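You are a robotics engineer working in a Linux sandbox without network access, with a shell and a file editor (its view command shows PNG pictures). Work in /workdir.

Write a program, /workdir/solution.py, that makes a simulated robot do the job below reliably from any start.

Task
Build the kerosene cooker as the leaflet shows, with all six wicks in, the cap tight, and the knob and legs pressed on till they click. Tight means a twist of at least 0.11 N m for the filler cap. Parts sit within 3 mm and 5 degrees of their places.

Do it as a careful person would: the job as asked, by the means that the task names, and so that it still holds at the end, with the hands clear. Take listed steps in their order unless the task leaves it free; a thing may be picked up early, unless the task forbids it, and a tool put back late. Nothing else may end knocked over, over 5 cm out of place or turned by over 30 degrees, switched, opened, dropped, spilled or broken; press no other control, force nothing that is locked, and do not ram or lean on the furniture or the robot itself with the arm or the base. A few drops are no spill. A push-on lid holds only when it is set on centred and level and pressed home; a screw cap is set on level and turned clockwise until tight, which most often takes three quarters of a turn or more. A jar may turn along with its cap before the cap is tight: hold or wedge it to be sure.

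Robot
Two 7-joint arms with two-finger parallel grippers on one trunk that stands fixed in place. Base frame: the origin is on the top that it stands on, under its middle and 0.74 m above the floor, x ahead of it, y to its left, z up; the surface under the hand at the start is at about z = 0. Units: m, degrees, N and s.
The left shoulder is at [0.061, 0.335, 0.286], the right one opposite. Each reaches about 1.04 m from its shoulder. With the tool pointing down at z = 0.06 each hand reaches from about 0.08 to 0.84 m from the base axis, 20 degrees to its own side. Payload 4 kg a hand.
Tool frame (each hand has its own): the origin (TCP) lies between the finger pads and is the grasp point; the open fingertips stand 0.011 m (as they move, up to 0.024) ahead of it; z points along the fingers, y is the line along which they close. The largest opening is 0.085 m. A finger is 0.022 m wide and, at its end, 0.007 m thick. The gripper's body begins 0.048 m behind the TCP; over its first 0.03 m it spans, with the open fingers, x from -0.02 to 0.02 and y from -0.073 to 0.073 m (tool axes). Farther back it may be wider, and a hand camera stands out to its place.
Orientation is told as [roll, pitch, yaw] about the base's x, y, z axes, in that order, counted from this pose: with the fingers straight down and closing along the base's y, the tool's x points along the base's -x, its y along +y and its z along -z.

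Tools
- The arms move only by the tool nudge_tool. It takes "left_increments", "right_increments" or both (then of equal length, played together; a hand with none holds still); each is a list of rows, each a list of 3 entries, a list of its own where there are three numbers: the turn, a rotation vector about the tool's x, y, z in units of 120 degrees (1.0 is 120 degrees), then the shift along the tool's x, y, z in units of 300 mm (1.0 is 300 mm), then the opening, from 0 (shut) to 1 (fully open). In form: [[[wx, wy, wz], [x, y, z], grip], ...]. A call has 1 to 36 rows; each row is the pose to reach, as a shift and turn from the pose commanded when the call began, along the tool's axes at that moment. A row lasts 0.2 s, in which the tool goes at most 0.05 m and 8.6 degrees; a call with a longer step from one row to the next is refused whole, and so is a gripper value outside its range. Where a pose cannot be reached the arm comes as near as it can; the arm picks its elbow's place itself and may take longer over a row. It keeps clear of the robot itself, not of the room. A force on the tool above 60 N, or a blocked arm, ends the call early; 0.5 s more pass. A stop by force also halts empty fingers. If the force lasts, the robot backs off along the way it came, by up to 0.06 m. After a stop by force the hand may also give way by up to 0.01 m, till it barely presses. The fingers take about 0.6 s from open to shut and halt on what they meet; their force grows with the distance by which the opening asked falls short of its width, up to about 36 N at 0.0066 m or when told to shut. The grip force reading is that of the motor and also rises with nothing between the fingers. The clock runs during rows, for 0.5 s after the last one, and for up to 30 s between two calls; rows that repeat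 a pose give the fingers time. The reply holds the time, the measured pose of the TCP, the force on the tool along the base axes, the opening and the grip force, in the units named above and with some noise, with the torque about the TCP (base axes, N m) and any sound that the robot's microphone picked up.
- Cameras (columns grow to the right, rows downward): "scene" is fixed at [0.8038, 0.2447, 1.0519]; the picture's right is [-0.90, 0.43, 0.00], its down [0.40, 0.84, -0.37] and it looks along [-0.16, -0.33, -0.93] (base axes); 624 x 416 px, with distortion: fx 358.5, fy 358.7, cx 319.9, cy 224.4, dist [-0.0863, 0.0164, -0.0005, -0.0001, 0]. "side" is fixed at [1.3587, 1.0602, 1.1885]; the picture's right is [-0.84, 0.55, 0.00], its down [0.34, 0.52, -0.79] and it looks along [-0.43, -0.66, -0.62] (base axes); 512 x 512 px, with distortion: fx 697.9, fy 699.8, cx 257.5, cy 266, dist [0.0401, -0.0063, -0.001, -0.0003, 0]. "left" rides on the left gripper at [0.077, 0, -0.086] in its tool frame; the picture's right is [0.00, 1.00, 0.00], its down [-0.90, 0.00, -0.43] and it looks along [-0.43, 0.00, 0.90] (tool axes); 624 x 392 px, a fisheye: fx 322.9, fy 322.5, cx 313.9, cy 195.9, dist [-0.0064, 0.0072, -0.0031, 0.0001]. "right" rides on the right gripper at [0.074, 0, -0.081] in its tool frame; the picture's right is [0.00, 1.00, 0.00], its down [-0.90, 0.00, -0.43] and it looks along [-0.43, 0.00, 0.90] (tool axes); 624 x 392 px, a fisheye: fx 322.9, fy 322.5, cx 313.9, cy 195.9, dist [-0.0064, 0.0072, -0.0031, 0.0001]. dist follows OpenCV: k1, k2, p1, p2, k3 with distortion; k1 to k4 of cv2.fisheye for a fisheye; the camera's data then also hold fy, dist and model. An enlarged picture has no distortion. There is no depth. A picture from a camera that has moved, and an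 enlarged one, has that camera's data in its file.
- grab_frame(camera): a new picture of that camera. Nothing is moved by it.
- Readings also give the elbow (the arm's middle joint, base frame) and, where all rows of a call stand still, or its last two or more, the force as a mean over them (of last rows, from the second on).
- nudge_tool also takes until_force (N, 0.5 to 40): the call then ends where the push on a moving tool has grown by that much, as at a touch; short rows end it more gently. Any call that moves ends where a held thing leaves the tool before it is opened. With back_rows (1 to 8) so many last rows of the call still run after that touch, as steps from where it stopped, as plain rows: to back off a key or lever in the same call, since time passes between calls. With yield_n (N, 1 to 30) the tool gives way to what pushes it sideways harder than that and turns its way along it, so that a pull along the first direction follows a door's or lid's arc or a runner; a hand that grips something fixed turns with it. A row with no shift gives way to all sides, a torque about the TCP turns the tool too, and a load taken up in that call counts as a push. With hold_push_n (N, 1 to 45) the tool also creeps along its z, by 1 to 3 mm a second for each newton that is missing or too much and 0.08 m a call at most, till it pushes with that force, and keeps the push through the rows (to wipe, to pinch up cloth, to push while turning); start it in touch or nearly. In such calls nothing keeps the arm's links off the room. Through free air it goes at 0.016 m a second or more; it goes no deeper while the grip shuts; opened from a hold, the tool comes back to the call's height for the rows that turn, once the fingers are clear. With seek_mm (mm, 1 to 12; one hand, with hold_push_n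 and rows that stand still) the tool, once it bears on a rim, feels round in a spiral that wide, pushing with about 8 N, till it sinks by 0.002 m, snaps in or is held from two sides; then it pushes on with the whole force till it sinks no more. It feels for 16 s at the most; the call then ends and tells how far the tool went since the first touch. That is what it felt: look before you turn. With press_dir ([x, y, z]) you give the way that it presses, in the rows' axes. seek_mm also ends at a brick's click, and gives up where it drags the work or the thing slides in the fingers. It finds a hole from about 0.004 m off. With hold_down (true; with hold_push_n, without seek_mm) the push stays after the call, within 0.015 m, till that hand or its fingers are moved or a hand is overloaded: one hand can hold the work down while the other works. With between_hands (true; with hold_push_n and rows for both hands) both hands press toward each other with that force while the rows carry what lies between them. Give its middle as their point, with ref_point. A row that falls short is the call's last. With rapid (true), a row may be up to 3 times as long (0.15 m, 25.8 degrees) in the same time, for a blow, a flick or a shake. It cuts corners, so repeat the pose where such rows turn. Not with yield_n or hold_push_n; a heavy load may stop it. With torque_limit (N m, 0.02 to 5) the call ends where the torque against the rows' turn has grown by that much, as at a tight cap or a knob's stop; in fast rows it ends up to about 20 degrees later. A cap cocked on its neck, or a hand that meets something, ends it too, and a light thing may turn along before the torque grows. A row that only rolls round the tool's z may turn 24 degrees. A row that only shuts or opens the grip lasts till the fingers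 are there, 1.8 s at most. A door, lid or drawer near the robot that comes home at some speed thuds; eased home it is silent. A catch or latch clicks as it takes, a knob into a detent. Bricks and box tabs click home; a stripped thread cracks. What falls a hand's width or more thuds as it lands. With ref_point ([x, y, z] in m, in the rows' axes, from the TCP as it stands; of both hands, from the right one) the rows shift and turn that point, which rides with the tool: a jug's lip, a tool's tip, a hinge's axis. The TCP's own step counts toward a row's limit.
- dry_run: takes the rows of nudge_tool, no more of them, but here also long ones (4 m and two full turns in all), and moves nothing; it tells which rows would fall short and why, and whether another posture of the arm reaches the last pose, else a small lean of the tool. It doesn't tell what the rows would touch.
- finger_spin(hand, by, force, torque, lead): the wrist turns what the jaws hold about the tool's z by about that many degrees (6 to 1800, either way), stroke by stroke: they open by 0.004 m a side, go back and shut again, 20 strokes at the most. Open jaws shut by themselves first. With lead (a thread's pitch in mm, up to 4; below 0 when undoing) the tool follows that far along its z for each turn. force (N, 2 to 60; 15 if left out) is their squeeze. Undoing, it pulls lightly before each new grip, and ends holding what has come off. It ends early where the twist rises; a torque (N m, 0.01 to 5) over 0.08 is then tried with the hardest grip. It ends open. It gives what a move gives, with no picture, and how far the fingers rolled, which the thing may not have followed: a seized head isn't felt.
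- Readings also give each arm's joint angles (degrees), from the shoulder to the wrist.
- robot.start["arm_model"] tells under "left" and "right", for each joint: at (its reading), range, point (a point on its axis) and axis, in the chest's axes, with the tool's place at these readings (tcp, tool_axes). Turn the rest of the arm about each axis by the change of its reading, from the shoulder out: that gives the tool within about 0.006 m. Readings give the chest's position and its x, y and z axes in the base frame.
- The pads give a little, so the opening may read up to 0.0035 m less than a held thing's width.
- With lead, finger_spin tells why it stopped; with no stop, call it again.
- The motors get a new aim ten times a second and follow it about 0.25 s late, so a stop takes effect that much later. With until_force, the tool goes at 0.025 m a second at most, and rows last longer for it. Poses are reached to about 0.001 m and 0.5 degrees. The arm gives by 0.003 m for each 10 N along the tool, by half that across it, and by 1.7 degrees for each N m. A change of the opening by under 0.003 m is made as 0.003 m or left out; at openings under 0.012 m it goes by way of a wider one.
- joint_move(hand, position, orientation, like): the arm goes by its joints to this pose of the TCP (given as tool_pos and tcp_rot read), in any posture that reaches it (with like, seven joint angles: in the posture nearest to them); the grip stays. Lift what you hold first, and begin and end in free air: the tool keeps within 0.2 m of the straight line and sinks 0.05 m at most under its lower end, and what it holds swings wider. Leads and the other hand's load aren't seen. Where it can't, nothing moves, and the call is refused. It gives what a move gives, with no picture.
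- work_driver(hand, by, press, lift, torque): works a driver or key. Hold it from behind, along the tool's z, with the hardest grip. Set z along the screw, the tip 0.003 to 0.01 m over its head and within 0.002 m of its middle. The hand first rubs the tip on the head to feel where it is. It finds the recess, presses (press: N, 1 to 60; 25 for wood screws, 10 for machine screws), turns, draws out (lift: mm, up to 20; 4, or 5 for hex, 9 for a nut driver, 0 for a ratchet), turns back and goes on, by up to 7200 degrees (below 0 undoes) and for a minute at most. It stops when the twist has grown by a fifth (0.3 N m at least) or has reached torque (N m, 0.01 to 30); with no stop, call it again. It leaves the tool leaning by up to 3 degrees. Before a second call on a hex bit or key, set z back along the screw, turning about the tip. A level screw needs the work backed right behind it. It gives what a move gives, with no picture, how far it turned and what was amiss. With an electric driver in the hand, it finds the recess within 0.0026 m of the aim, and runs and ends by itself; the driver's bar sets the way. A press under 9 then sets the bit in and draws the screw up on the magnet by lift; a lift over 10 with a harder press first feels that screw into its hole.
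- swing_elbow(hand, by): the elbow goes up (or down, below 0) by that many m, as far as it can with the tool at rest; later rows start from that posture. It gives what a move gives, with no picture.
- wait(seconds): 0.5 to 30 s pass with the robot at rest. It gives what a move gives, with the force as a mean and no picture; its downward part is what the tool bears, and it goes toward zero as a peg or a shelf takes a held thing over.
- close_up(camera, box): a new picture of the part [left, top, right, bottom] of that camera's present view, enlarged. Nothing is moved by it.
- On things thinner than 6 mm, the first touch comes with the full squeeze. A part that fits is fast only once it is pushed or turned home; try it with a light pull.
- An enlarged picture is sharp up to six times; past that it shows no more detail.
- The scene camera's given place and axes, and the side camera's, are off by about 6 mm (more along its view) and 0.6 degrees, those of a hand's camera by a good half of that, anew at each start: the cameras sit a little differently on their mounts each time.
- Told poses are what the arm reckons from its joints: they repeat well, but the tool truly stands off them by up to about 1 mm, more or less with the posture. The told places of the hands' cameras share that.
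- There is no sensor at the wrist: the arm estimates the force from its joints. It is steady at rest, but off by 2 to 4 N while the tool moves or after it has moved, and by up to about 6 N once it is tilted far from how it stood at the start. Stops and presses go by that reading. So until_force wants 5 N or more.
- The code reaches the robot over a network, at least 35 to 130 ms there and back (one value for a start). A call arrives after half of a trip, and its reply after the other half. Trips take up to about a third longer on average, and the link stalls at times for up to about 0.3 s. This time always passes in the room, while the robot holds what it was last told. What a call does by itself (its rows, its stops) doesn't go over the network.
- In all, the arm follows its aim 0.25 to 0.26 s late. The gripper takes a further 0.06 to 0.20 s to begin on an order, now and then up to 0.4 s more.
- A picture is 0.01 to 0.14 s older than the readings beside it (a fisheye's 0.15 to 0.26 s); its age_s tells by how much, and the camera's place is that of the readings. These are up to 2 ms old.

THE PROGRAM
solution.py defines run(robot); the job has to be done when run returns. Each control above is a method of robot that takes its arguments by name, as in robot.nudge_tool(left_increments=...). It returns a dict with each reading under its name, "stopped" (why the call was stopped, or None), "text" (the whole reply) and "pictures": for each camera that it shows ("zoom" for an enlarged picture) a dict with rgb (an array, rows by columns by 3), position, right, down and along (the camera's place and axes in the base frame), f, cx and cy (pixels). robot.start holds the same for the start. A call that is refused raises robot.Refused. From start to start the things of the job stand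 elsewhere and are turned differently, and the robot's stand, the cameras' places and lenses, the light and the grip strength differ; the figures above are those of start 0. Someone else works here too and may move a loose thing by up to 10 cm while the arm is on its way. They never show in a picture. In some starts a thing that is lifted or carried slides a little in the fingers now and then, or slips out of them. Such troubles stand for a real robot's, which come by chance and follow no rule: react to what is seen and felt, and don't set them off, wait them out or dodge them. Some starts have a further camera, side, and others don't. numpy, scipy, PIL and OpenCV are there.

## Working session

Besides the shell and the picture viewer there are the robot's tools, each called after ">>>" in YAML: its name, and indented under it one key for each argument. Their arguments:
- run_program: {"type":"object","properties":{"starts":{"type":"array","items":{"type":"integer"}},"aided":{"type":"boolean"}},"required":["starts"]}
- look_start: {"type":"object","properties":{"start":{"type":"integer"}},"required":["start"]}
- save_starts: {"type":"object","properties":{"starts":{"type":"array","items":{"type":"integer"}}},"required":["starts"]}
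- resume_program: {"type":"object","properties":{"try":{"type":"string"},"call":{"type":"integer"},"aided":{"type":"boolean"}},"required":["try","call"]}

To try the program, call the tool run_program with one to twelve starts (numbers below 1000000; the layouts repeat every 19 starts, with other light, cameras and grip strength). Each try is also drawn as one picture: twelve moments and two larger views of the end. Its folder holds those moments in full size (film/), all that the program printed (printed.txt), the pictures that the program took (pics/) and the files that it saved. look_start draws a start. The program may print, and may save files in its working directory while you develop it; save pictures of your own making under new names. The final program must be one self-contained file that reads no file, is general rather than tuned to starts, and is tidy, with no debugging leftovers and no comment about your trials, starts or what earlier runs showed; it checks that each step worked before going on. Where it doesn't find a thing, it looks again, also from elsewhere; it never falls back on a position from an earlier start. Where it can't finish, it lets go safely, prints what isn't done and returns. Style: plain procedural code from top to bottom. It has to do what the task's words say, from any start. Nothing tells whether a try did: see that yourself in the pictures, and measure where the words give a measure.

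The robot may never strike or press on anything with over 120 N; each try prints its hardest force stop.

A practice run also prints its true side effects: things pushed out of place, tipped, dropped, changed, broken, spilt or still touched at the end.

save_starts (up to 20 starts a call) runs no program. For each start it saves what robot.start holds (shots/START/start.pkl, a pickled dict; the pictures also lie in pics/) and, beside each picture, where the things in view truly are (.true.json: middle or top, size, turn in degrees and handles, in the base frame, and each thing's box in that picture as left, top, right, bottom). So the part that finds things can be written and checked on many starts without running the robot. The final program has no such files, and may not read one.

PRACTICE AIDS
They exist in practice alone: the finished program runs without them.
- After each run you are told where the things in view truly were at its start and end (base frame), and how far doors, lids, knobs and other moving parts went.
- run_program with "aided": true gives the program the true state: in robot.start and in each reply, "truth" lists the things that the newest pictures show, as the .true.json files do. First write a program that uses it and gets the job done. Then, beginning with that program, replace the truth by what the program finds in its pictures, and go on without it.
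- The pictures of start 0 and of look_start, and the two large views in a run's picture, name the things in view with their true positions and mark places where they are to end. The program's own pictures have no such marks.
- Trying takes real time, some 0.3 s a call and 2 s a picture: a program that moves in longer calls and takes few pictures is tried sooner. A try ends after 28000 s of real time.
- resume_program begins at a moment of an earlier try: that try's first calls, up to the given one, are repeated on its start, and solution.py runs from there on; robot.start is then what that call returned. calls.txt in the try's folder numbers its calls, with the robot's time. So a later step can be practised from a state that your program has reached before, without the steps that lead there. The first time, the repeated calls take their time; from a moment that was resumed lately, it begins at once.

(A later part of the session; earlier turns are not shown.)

```bash
cd /workdir/dev; cat src/50_survey.py; cat src/60_find.py
```

```text
# ---------------------------------------------------------------- taking pictures and finding the work

def photograph(camera, point, radius):
    """An enlarged picture of the ball with this radius around a point."""
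    lens = S.lens[camera]
    eye = S.mount[camera] if camera == "scene" else tool_pose(camera) @ S.mount[camera]
    local = apply(inverse(eye @ S.mount_error[camera]), point)
    off_axis = np.radians(angle_between(local, UP))
    bend = np.tan if camera == "scene" else float
    size = np.array(lens["rgb"].shape[1::-1])
    centre = np.clip(unit(local[:2]) * lens["f"] * bend(off_axis) + (lens["cx"], lens["cy"]), 20, size - 20)
    half = np.minimum(max(lens["f"] * bend(np.arctan(radius / np.linalg.norm(local))), 40),
                      np.minimum(centre, size - centre))
    box = np.round([*(centre - half), *(centre + half)]).astype(int).tolist()
    picture = command("close_up", camera=camera, box=box)["pictures"]["zoom"]
    if camera == "scene":
        view = make_view(camera, picture)
    else:
        tool = camera_pose(picture) @ inverse(S.mount[camera])
        tool[:3, 3] = tool_pose(camera)[:3, 3]
        view = make_view(camera, picture, tool, width_of(camera))
    keep_view(view)  #DBG
    return view


def look_pose(hand, point, distance, aside=(0, 0), off_axis=12, yaws=range(0, 360, 15)):
    """A tool pose whose camera looks at a point from about above it, moved aside by (x, y)."""
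    cloud, now, choices = obstacles(), joints_of(hand), []
    sight = unit(np.array([*-np.array(aside), -distance])) * distance
    for lean in (0, 15, 30, -15, 45):
        for yaw in yaws:
            T = turn_z(yaw) @ turn_y(lean) @ DOWN
            ray = apply(T @ turn_y(-off_axis), UP * distance)
            T = shifted(T, point - ray - apply(T, S.mount[hand][:3, 3]))
            joints = posture(hand, T)
            if joints is not None:
                cost = angle_between(ray, sight) / 8 + 2 * strain(joints) + np.abs(joints - now).max() / 90
                choices.append((cost, T, joints))
    for _, T, joints in sorted(choices, key=lambda choice: choice[0]):
        if min(*hand_clearance(T, OPEN, cloud), arm_clearance(hand, joints, cloud)) > 0.02:
            return T
    raise OutOfSight("there is no place to look from")


def look_at(hand, point, radius, distance, **where):
    travel(hand, look_pose(hand, point, distance, **where))
    return photograph(hand, point, radius)


def find_layout(camera):
    """Finds the tank, the two boards and the leaflet in a picture of the whole table."""
    for hand in HANDS:
        go_home(hand)
    ahead = np.array([0.45, 0, 0])
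    view = photograph(camera, ahead, 0.7) if camera == "scene" else look_at(camera, ahead, 0.7, 0.55)
    score, tank = best_matches("tank", [view], [np.eye(4)], grid((0.5, 0), 0.36, 0.006), 0.006)[0]
    spots = grid(tank[:2, 3], 0.42, 0.008)
    away = np.linalg.norm(spots - tank[:3, 3], axis=1)
    pairs = []
    for first in best_matches("board", [view], [turn_z(a) for a in range(0, 180, 4)],
                              spots[(away > 0.24) & (away < 0.4)], 0.008, 3, 0.1):
        across = heading(first[1][:3, 3] - tank[:3, 3]) + 90
        pair = [best_matches("board", [view], [turn_z(across + a) for a in range(-24, 25, 2)],
                             grid(near, reach, 0.005), 0.005)[0]
                for near, reach in ((first[1][:2, 3], 0.03), (2 * tank[:2, 3] - first[1][:2, 3], 0.14))]
        pairs.append((pair[0][0] + pair[1][0], sorted((T for _, T in pair), key=lambda T: -T[1, 3])))
    board_score, boards = max(pairs, key=lambda pair: pair[0])
    ahead = unit(np.cross(boards[0][:3, 3] - boards[1][:3, 3], UP))
    leaflet = best_matches("leaflet", [view], [turn_z(heading(ahead) + a) for a in range(-24, 25, 2)],
                           grid(tank[:3, 3] - 0.21 * ahead, 0.16, 0.008), 0.008)[0]
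    note("layout", score, board_score, leaflet[0])  #DBG
    if score < 0.15 or board_score < 0.5:
        raise Trouble("the tank and the boards are not in sight")
    S.things = {"tank": ("tank", tank), "left board": ("board", boards[0]), "right board": ("board", boards[1]),
                "leaflet": ("leaflet", leaflet[1])}


def measure_tank(view, near, reach, yaw_known):
    """The tank's pose as one picture has it, with no trust in the camera's mounting."""
    yaws = np.arange(-6, 7, 3) if yaw_known else np.arange(0, 60, 4)
    rough = best_matches("tank", [view], [pose(turn=near[:3, :3]) @ turn_z(a) for a in yaws],
                         grid(near[:2, 3], reach, 0.003), 0.003)[0][1]
    fits = [fit("tank", rough @ turn_z(a), [view], (5, 5, 6, 1, 1, 4), coarse=1.6 * MM)
            for a in ([0] if yaw_known else range(0, 360, 60))]
    note("tank", [round(q, 2) for _, q in fits], fmt(max(fits, key=lambda found: found[1])[0]))  #DBG
    return max(fits, key=lambda found: found[1])


def calibrate(hand, yaw_known):
    """Looks at the tank from several sides, which tells how the hand's camera really sits."""
    make_way(hand)
    seen, tank = [], S.things["tank"][1]
    outward = heading(tank[:3, 3] - S.shoulder[hand]) + 180
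    side = 1 if joints_of(hand)[6] * JOINT_SIGNS[hand][6] < 0 else -1
    for turn, distance, off_axis in ((105, 0.27, 14), (35, 0.2, 24), (-35, 0.26, 8), (-105, 0.21, 22)):
        view = look_at(hand, apply(tank, UP * 0.06), 0.115 if seen else 0.14, distance, off_axis=off_axis,
                       yaws=[outward + side * turn + a for a in (-10, 0, 10)])
        T, share = measure_tank(view, tank, 0.018 if seen else 0.11, yaw_known or bool(seen))
        if share > 0.5:
            seen.append((view.told, inverse(eye_pose(view)) @ T))
            tank = pose((*T[:2, 3], 0)) @ turn_z(heading(T[:3, 0]))
    if len(seen) < 3:
        raise Trouble("the tank does not show clearly")

    def unpack(x):
        return pose(x[:3] * MM) @ turn_by(np.radians(x[3:6])), tank @ pose(x[6:9] * MM) @ turn_z(x[9])

    def misfit(x):
        error, T = unpack(x)
        rows = [x[:3] / 5, x[3:6] / 0.6, [x[8] / 0.4]]
        for told, in_camera in seen:
            off = pose(-UP * 0.07) @ inverse(T) @ told @ error @ in_camera @ pose(UP * 0.07)
            rows += [off[:3, 3] / (0.25 * MM), np.degrees(rotvec_of(off)) / 0.1]
        return np.concatenate(rows)

    solved = least_squares(misfit, np.zeros(10))
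    if np.abs(solved.fun).max() > 10:
        raise Trouble("the tank has not stayed in one place")
    S.mount_error[hand], tank = unpack(solved.x)
    S.things["tank"] = ("tank", tank)
    note("calibration", hand, np.round(solved.x, 2), np.round(solved.fun[7:].reshape(-1, 6) * ([.25] * 3 + [.1] * 3), 2).tolist(), fmt(tank))  #DBG


def survey_views(hand, centre, reach=0.26):
    """Two wide pictures of the table around a point, from places some way apart."""
    outward, distance = heading(np.array(centre) - S.shoulder[hand]) + 180, 0.18 + reach
    return [look_at(hand, np.array([*centre[:2], 0.0]), 1.12 * reach, distance, off_axis=9,
                    aside=polar(0.27 * distance, outward + turn)) for turn in (70, -70)]


def set_up(robot):
    S.robot, S.reading = robot, dict(robot.start)
    S.things, S.held, S.done, S.last_seen, S.shunned = {}, {}, [], {}, []
    S.clicks, S.bumps, S.upset = 0, 0, False
    S.opening = {hand: OPEN for hand in HANDS}
    S.shoulder = {hand: np.array([*robot.start["arm_model"][hand]["point"][0][:2], 0])
                  + robot.start["chest position"] for hand in HANDS}
    S.lens = robot.start["pictures"]
    S.mount = {hand: inverse(tool_pose(hand)) @ camera_pose(S.lens[hand]) for hand in HANDS}
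    S.mount["scene"] = camera_pose(S.lens["scene"])
    S.mount_error = {camera: np.eye(4) for camera in S.mount}


# ---------------------------------------------------------------- finding the parts

LIES_AT = {"cap": 90, "knob": 90, "wick": 90, "leg": 90, "small sleeve": 90, "wide sleeve": 90, "shield": 90,
           "spreader": 145}
CAN_FLIP = ("cap", "knob", "ring")
KEPT_WITH = {"leg": ("shield", "wide sleeve", "small sleeve", "spreader", "cap"), "wick": ("ring", "knob")}


def others_than(*names):
    carried = [held.name for held in S.held.values()]
    return [(kind, T) for name, (kind, T) in S.things.items()
            if name not in names and name not in carried and len(SHAPES[kind].solids)]


def stance_at(kind, toward, tilt):
    """A pose with the thing's middle at the origin."""
    return turn_z(toward) @ turn_y(tilt) @ pose(-UP * SHAPES[kind].height / 2)


def level_ways(kind, spots, turn_step):
    """The ways a thing can rest on a level floor over these spots, as (stances, spots, penalty):
    upright, upside down and on its side."""
    form, ways = SHAPES[kind], []
    levels = np.array([floor_under(spots, 0.004), floor_under(spots, -0.004)])
    for level in np.unique(levels):
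        floor = spots[(levels == level).any(axis=0)] + UP * level
        ways.append(([stance_at(kind, 0, 0)], floor + UP * form.height / 2, 0))
        if kind in CAN_FLIP:
            ways.append(([stance_at(kind, 0, 180)], floor + UP * form.height / 2, 0.02 if kind in LIES_AT else 0.12))
        if kind in LIES_AT:
            lying = [stance_at(kind, toward, LIES_AT[kind]) for toward in np.arange(0, 360, turn_step)]
            ways.append((lying, floor - UP * apply(lying[0], SURFACES[kind])[:, 2].min(), 0.02))
    return ways


def height_map(name, spots, reach, cell):
    """How high all but one thing stand around the spots, as an image, and each spot's index in it."""
    low, high = spots.min(axis=0), spots.max(axis=0)
    cells = grid((low + high) / 2, (high - low).max() / 2 + reach + 2 * cell, cell)
    count = round(np.sqrt(len(cells)))
    heights, cloud = floor_under(cells).astype(np.float32), obstacles([name], posts=False)
    cloud = cloud[((cloud > cells[0]) & (cloud < cells[-1]))[:, :2].all(axis=1)]
    index = [np.round((points - cells[0]) / cell).astype(int) @ (1, count, 0) for points in (cloud, spots)]
    np.maximum.at(heights, index[0], cloud[:, 2])
    return cv2.morphologyEx(heights.reshape(count, count), cv2.MORPH_CLOSE, np.ones((3, 3))), index[1]


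def leaning_ways(name, kind, spots, turn_step):
    """The ways a thing can rest on edges and on other things: let down on them at each tilt, it
    stays at those tilts at which its middle comes lowest."""
    form, cell = SHAPES[kind], 0.003
    heights, index = height_map(name, spots, size_of(kind), cell)
    window = np.ones((2 * int(size_of(kind) / cell) + 1,) * 2)
    uneven = cv2.morphologyEx(heights, cv2.MORPH_GRADIENT, window).ravel()[index] > 0.004
    spots, index = spots[uneven], index[uneven]
    surface = surface_points(kind, min(form.radius, 0.012))
    tilts = np.linspace(-180, 180, 4 * round(90 / max(turn_step / 2, 4)), endpoint=False)
    ways = [([], [], penalty) for penalty in (0.03, 0.05, 0.04 if kind in LIES_AT else 0.13)]
    for toward in np.arange(0, 180, turn_step) if len(spots) else ():
        stances, lifts = [stance_at(kind, toward, tilt) for tilt in tilts], []
        for stance in stances:
            points = apply(stance, surface)
            points = points[points[:, 2].argsort()]
            under, lowest = np.unique(np.round(points / cell).astype(int) @ (1, len(heights), 0), return_index=True)
            lifts.append((heights.ravel()[under[:, None] + index] - points[lowest, 2:].astype(np.float32)).max(axis=0))
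        stable = np.less(lifts, np.minimum(np.roll(lifts, 1, axis=0), np.roll(lifts, -1, axis=0)))
        for tilt, stance, lift, stays in zip(np.abs(tilts), stances, lifts, stable):
            if tilt % 90 == 0:
                stays &= lift > floor_under(spots) + (form.radius if tilt == 90 else form.height / 2) + 0.003
            if stays.any() and (tilt <= 90 or kind in CAN_FLIP + ("spreader",)):
                way = ways[int(tilt / 90 + 0.5)]
                way[0].append(stance)
                way[1].append(spots[stays] + UP * lift[stays, None])
    return [way for way in ways if way[0]]


def overlap(kind, T, others):
    """The share of a thing in this pose that would lie inside other things."""
    core = apply(T, [(x + dx, y + dy, z) for inner, outer, z0, z1, x, y in SHAPES[kind].solids
                     for z in np.linspace(z0, z1, int((z1 - z0) / 0.005) + 3)[1:-1]
                     for dx, dy, _ in around((inner + outer) / 2, z, int(outer / MM) + 1)])
    inside = np.zeros(len(core), bool)
    for other, U in others:
        inner, outer, z0, z1, x, y = SHAPES[other].solids.T[:, :, None]
        px, py, pz = apply(inverse(U), core).T
        away = np.hypot(px - x, py - y)
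        inside |= ((away >= inner) & (away < outer) & (pz > z0) & (pz < z1)).any(axis=0)
    return inside.mean()


def onto_streak(T, views):
    """Slides a lying leg along its own line, either way round, till body and pin cover its blue streak."""
    across, along = np.meshgrid(np.arange(-7, 8), np.arange(-25, 147))
    points = apply(level_sideways("leg", T), np.dstack([0 * along, across, along]) * MM) + UP * 2 * MM
    strip = sum(np.log(sample(view.rgb, project(view, points))[..., 0] + 10) for view in views)
    strip = strip - strip[:, [0, -1]].mean(axis=1, keepdims=True)
    strip = np.clip(strip / max(np.median(strip[:, 7]), 0.01), 0, 1) - 0.5
    covers = [(rows[k + 2:k + 107, 3:12].sum() + rows[k + 107:k + 120, 5:10].sum(), U @ pose(UP * (k - 25) * MM))
              for rows, U in ((strip, T), (strip[::-1], end_for_end("leg", T))) for k in range(51)]
    note("pin", round(max(c for c, _ in covers[:51])), round(max(c for c, _ in covers[51:])))  #DBG
    return max(covers, key=lambda cover: cover[0])[1]


def fit_flat(name, kind, T, views, slack):
    """Measures a thing that may have been shifted and turned by about slack mm, but not tipped."""
    swing = np.degrees(slack * MM / max(SHAPES[kind].radius, SHAPES[kind].height / 2))
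    return fit(kind, T, views, (slack, slack, 0.15, 0.15, 0.15, swing), pose(middle_of(kind, T)), others_than(name),
               slack / 2.5 * MM)


def refit(name, kind, T, views, slack=3.0):
    """Measures a resting thing anew, starting from a pose that is right to about slack mm. A tipped
    one is taken to stand on its lowest point, unless that is well off the floor."""
    look, blue_views = as_seen(kind, T, views)
    if look != kind:
        T = onto_streak(fit_flat(name, kind, T, views, slack)[0], blue_views)
    form, others, fits = SHAPES[kind], others_than(name), []
    swing = np.degrees(slack * MM / max(form.radius, form.height / 2))
    pivot = pose(middle_of(kind, T)) @ turn_z(heading(T[:3, 2]))
    level = min(tilt_of(T) % 90, -tilt_of(T) % 90) < 1.5
    if level and apply(T, SURFACES[kind])[:, 2].min() < floor_under(pivot[:3, 3], 0.005) + 0.002:
        return fit_flat(name, kind, T, views, slack)
    for over in (0, -1, 1, -2, 2):
        start = pivot @ turn_y(over * min(swing + 1, 6)) @ inverse(pivot) @ T
        foot = min(apply(start, SURFACES[kind]), key=lambda point: point[2])
        gap = min((foot[2] - floor_under(foot, margin) for margin in (-0.003, 0.003)), key=abs)
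        down = UP * gap * (abs(gap) < 0.005)
        spread = (slack, slack, 0.3 if abs(gap) < 0.005 else slack, swing, swing, swing)
        U, share = fit(kind, shifted(start, -down), views, spread, pose(foot - down, pivot[:3, :3]), others,
                       slack / 2.5 * MM)
        fits.append((U, share - 0.005 * abs(over)))
    return max(fits, key=lambda found: found[1])


def shade_of(kind, T, views, others):
    """How well a thing in this pose shows its colour, from 0 to 1. White tells nothing on the bright burner."""
    kind, views = as_seen(kind, T, views)
    colour, points, shades = SHAPES[kind].colour, apply(T, SHAPES[kind].face), []
    for view in views if colour and (colour != "white" or floor_under(T[:3, 3]) <= BOARD_TOP) else ():
        pixels = project(view, points[in_sight(view, points, others)])
        shades += list(sample(colour_field(view, colour), pixels[None])[0]) if len(pixels) else []
    return np.mean(shades) if shades else 0.5


def best_ways(name, kind, views, spots, step, count=1, most=1.0):
    """The best rough (score, penalty, pose) matches for each way of resting whose penalty is not
    over most, best first."""
    form, rough = SHAPES[kind], []
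    turns = np.clip(round(3 * max(form.radius, form.height / 2) / step), 12, 36 if form.radius > 0.01 else 90)
    ways = level_ways(kind, spots, 360 / turns) + (leaning_ways(name, kind, spots, 360 / turns) if most > 0.02 else [])
    look = "ring band" if kind == "ring" else kind
    for stances, places, penalty in [way for way in ways if way[2] <= most]:
        for score, T in best_matches(look, views, stances, places, step, count, 0.02):
            if kind == "ring":
                score, T = best_matches(kind, views, [T @ turn_z(a) for a in range(0, 120, 2)],
                                        grid((0, 0), step, step / 2), step)[0]
            rough.append((score - penalty - min(overlap(kind, T, others_than(name)), 0.3), penalty, T))
    return sorted(rough, key=lambda match: -match[0])


def settle_on(name, kind, views, near, reach, step):
    """Tries every way of resting close to a point. Returns the best score and pose."""
    others, found = others_than(name), []
    rough = best_ways(name, kind, views, grid(near, reach, step), step)
    for first, penalty, T in [match for match in rough[:4] if match[0] > 0.6 * rough[0][0]] or rough[:1]:
        T, share = refit(name, kind, T, views, 1.5 * step / MM)
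        found.append((0.75 * share + 0.25 * first + 0.3 * (shade_of(kind, T, views, others) - 0.7) - penalty
                      - min(2 * overlap(kind, T, others), 0.5), T))
        note("   cand", kind, first, share, shade_of(kind, T, views, others), overlap(kind, T, others), found[-1][0], fmt(T)) if getattr(S, "verbose", 0) else 0  #DBG
    return max(found, key=lambda match: match[0])


def search(name, kind, views, centre, reach, count=3, anywhere=False):
    """Likely poses of a thing in wide pictures of the table around a point, as (score, pose), best
    first. Unless it may be anywhere, it is taken to stand clear of the other things."""
    form = SHAPES[kind]
    step = np.clip(size_of(kind) / 12, 0.0025, 0.006)
    spots = grid(centre, reach, step)
    for other, T in () if anywhere else others_than(name, "ring"):
        if tilt_of(T) < 45:
            spots = spots[np.linalg.norm((spots - T[:3, 3])[:, :2], axis=1) > SHAPES[other].radius + 0.5 * form.radius]
    places, found = [], []
    for most in (0.02, 1.0):
        rough = best_ways(name, kind, views, spots, step, count, most)
        enough = len(found) + count
        for score, _, T in rough:
            middle = middle_of(kind, T)
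            if (score >= min(0.6 * rough[0][0], rough[0][0]) and len(found) < enough
                    and all(np.linalg.norm(middle - other) > 2 * step for other in places)):
                places.append(middle)
                found.append(settle_on(name, kind, views, middle, 3 * step, step / 2))
                if found[-1][0] > 0.65:
                    break
        if max(score for score, _ in found) > 0.5:
            break
    return sorted(found, key=lambda match: -match[0])


def hole_rows_brightness(T, views):
    """How bright the small sleeve is where its rows of holes should run; they lie nearer its foot."""
    shades = []
    for view in views:
        facing = heading(apply(inverse(T), eye_pose(view)[:3, 3]))
        points = [(*polar(24.45, facing + a), 10.3 + 7 * row) for a in range(-40, 41, 2) for row in range(7)]
        shades.append(np.log(sample(view.rgb, project(view, apply(T, np.array(points) * MM))[None]) + 10).mean())
    return np.mean(shades)


def right_way_round(kind, T, views):
    """Turns a thing's pose end for end where its holes or its bore show that it lies the other way."""
    flipped = end_for_end(kind, T)
    if kind == "small sleeve" and tilt_of(T) > 45:
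        note("holes", hole_rows_brightness(T, views), hole_rows_brightness(flipped, views))  #DBG
        return min((T, flipped), key=lambda U: hole_rows_brightness(U, views))
    if kind + " bore" not in SHAPES:
        return T
    facing = [(unit(eye_pose(view)[:3, 3] - U[:3, 3]) @ -U[:3, 2], k, view)
              for k, U in enumerate((T, flipped)) for view in views]
    squareness, end, view = max(facing, key=lambda choice: choice[0])
    if squareness < 0.3:
        return T
    share = fit(kind + " bore", (T, flipped)[end], [view], (0.4, 0.4, 0.4, 1, 1, 1), coarse=0.3 * MM)[1]
    note("bore", kind, end, share, squareness)  #DBG
    return (T, flipped)[end if share > 0.45 else 1 - end]


def nearest_hand(point):
    return min(HANDS, key=lambda hand: np.linalg.norm(S.shoulder[hand] - point))


def examine(name, kind, near):
    """Looks closely at a thing from two sides. Returns whether it is there, and notes its pose."""
    hand = nearest_hand(near)
    make_way(hand)
    toward = heading(S.shoulder[hand] - near)
    radius = size_of(kind) + 0.02
    views = [look_at(hand, near, radius, 0.19 + radius, aside=polar(0.13, toward + turn)) for turn in (60, -60)]
    score, T = settle_on(name, kind, views, near, 0.016, 0.0016)
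    T, share = refit(name, kind, T, views, 1.0)
    note("examine", name, score, share, fmt(T))  #DBG
    there = score + share > 0.88
    if there:
        if kind + " bore" in SHAPES and abs(T[2, 2]) < 0.5:
            aside = max((0.16 * T[:2, 2], -0.16 * T[:2, 2]), key=lambda way: way @ (S.shoulder[hand] - near)[:2])
            views = [look_at(hand, middle_of(kind, T), radius, 0.19 + radius, aside=aside)]
            T = refit(name, kind, T, views, 1.0)[0]
        S.things[name] = (kind, right_way_round(kind, T, views))
    return there


def find(name, kind):
    """Looks for a thing that is not where it was: first around there, then all over the table."""
    S.things.pop(name, None)
    tank, left, right = (S.things[thing][1][:3, 3] for thing in ("tank", "left board", "right board"))
    places = [tank, left, right] + [(board + S.shoulder[hand] * (1, 1, 0)) / 2
                                    for board, hand in ((left, "left"), (right, "right"))]
    last = S.last_seen.get(name, tank) * (1, 1, 0)
    tried = []
    for k, centre in enumerate([last] + sorted(places, key=lambda place: np.linalg.norm(place - last))):
        hand = nearest_hand(centre)
        make_way(hand)
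        reach = 0.25 if k else 0.15
        found = []
        with suppress(OutOfSight):
            found = search(name, kind, survey_views(hand, centre, reach), centre, reach, 4, anywhere=True)
        for score, T in found[:3]:
            middle = middle_of(kind, T)
            note("find", name, score, fmt(T))  #DBG
            if score > 0.25 and all(np.linalg.norm(middle - other) > 0.012 for other in tried):
                tried.append(middle)
                with suppress(OutOfSight):
                    if examine(name, kind, middle):
                        return
    raise Trouble(f"the {name} is nowhere to be seen")


def survey_board(hand, views):
    """Notes where a board, its row of holders and the parts on and around it stand."""
    board = S.things[hand + " board"][1]
    board = best_matches("board", views, [pose(turn=board[:3, :3]) @ turn_z(a) for a in range(-5, 6)],
                         grid(board[:2, 3], 0.04, 0.003), 0.003)[0][1]
    board = fit("board", board, views, (3, 3, 0.1, 0.05, 0.05, 1), coarse=2 * MM)[0]
    S.things[hand + " board"] = ("board", board)
    stances = [pose(UP * BOARD_TOP, board[:3, :3]) @ turn_z(a) for a in (0, 90)]
    rows = {row: best_matches(row + " row", views, stances, grid(board[:2, 3], 0.17, 0.002), 0.002)[0] for row in ROWS}
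    row = max(rows, key=lambda row: rows[row][0])
    T, share = fit(row + " row", rows[row][1], views, (2, 2, 0.3, 0.1, 0.1, 1.5), coarse=1.2 * MM)
    note(row, rows[row][0], share, fmt(inverse(board) @ T))  #DBG
    if share < 0.27:
        raise Trouble(f"no row of holders shows on the {hand} board")
    for k, y in enumerate(ROWS[row]):
        place = pose(apply(T, (0, y * MM, 0)) * (1, 1, 0) + UP * BOARD_TOP)
        S.things[f"{row} {k + 1}"], S.things[f"{row} holder {k + 1}"] = (row, place), (row + " holder", place)
    for kind in KEPT_WITH[row]:
        score, T = search(kind, kind, views, board[:2, 3], 0.26)[0]
        S.last_seen[kind] = board[:3, 3]
        note(kind, score, fmt(T))  #DBG
        if score > 0.35:
            S.things[kind] = (kind, T)
```

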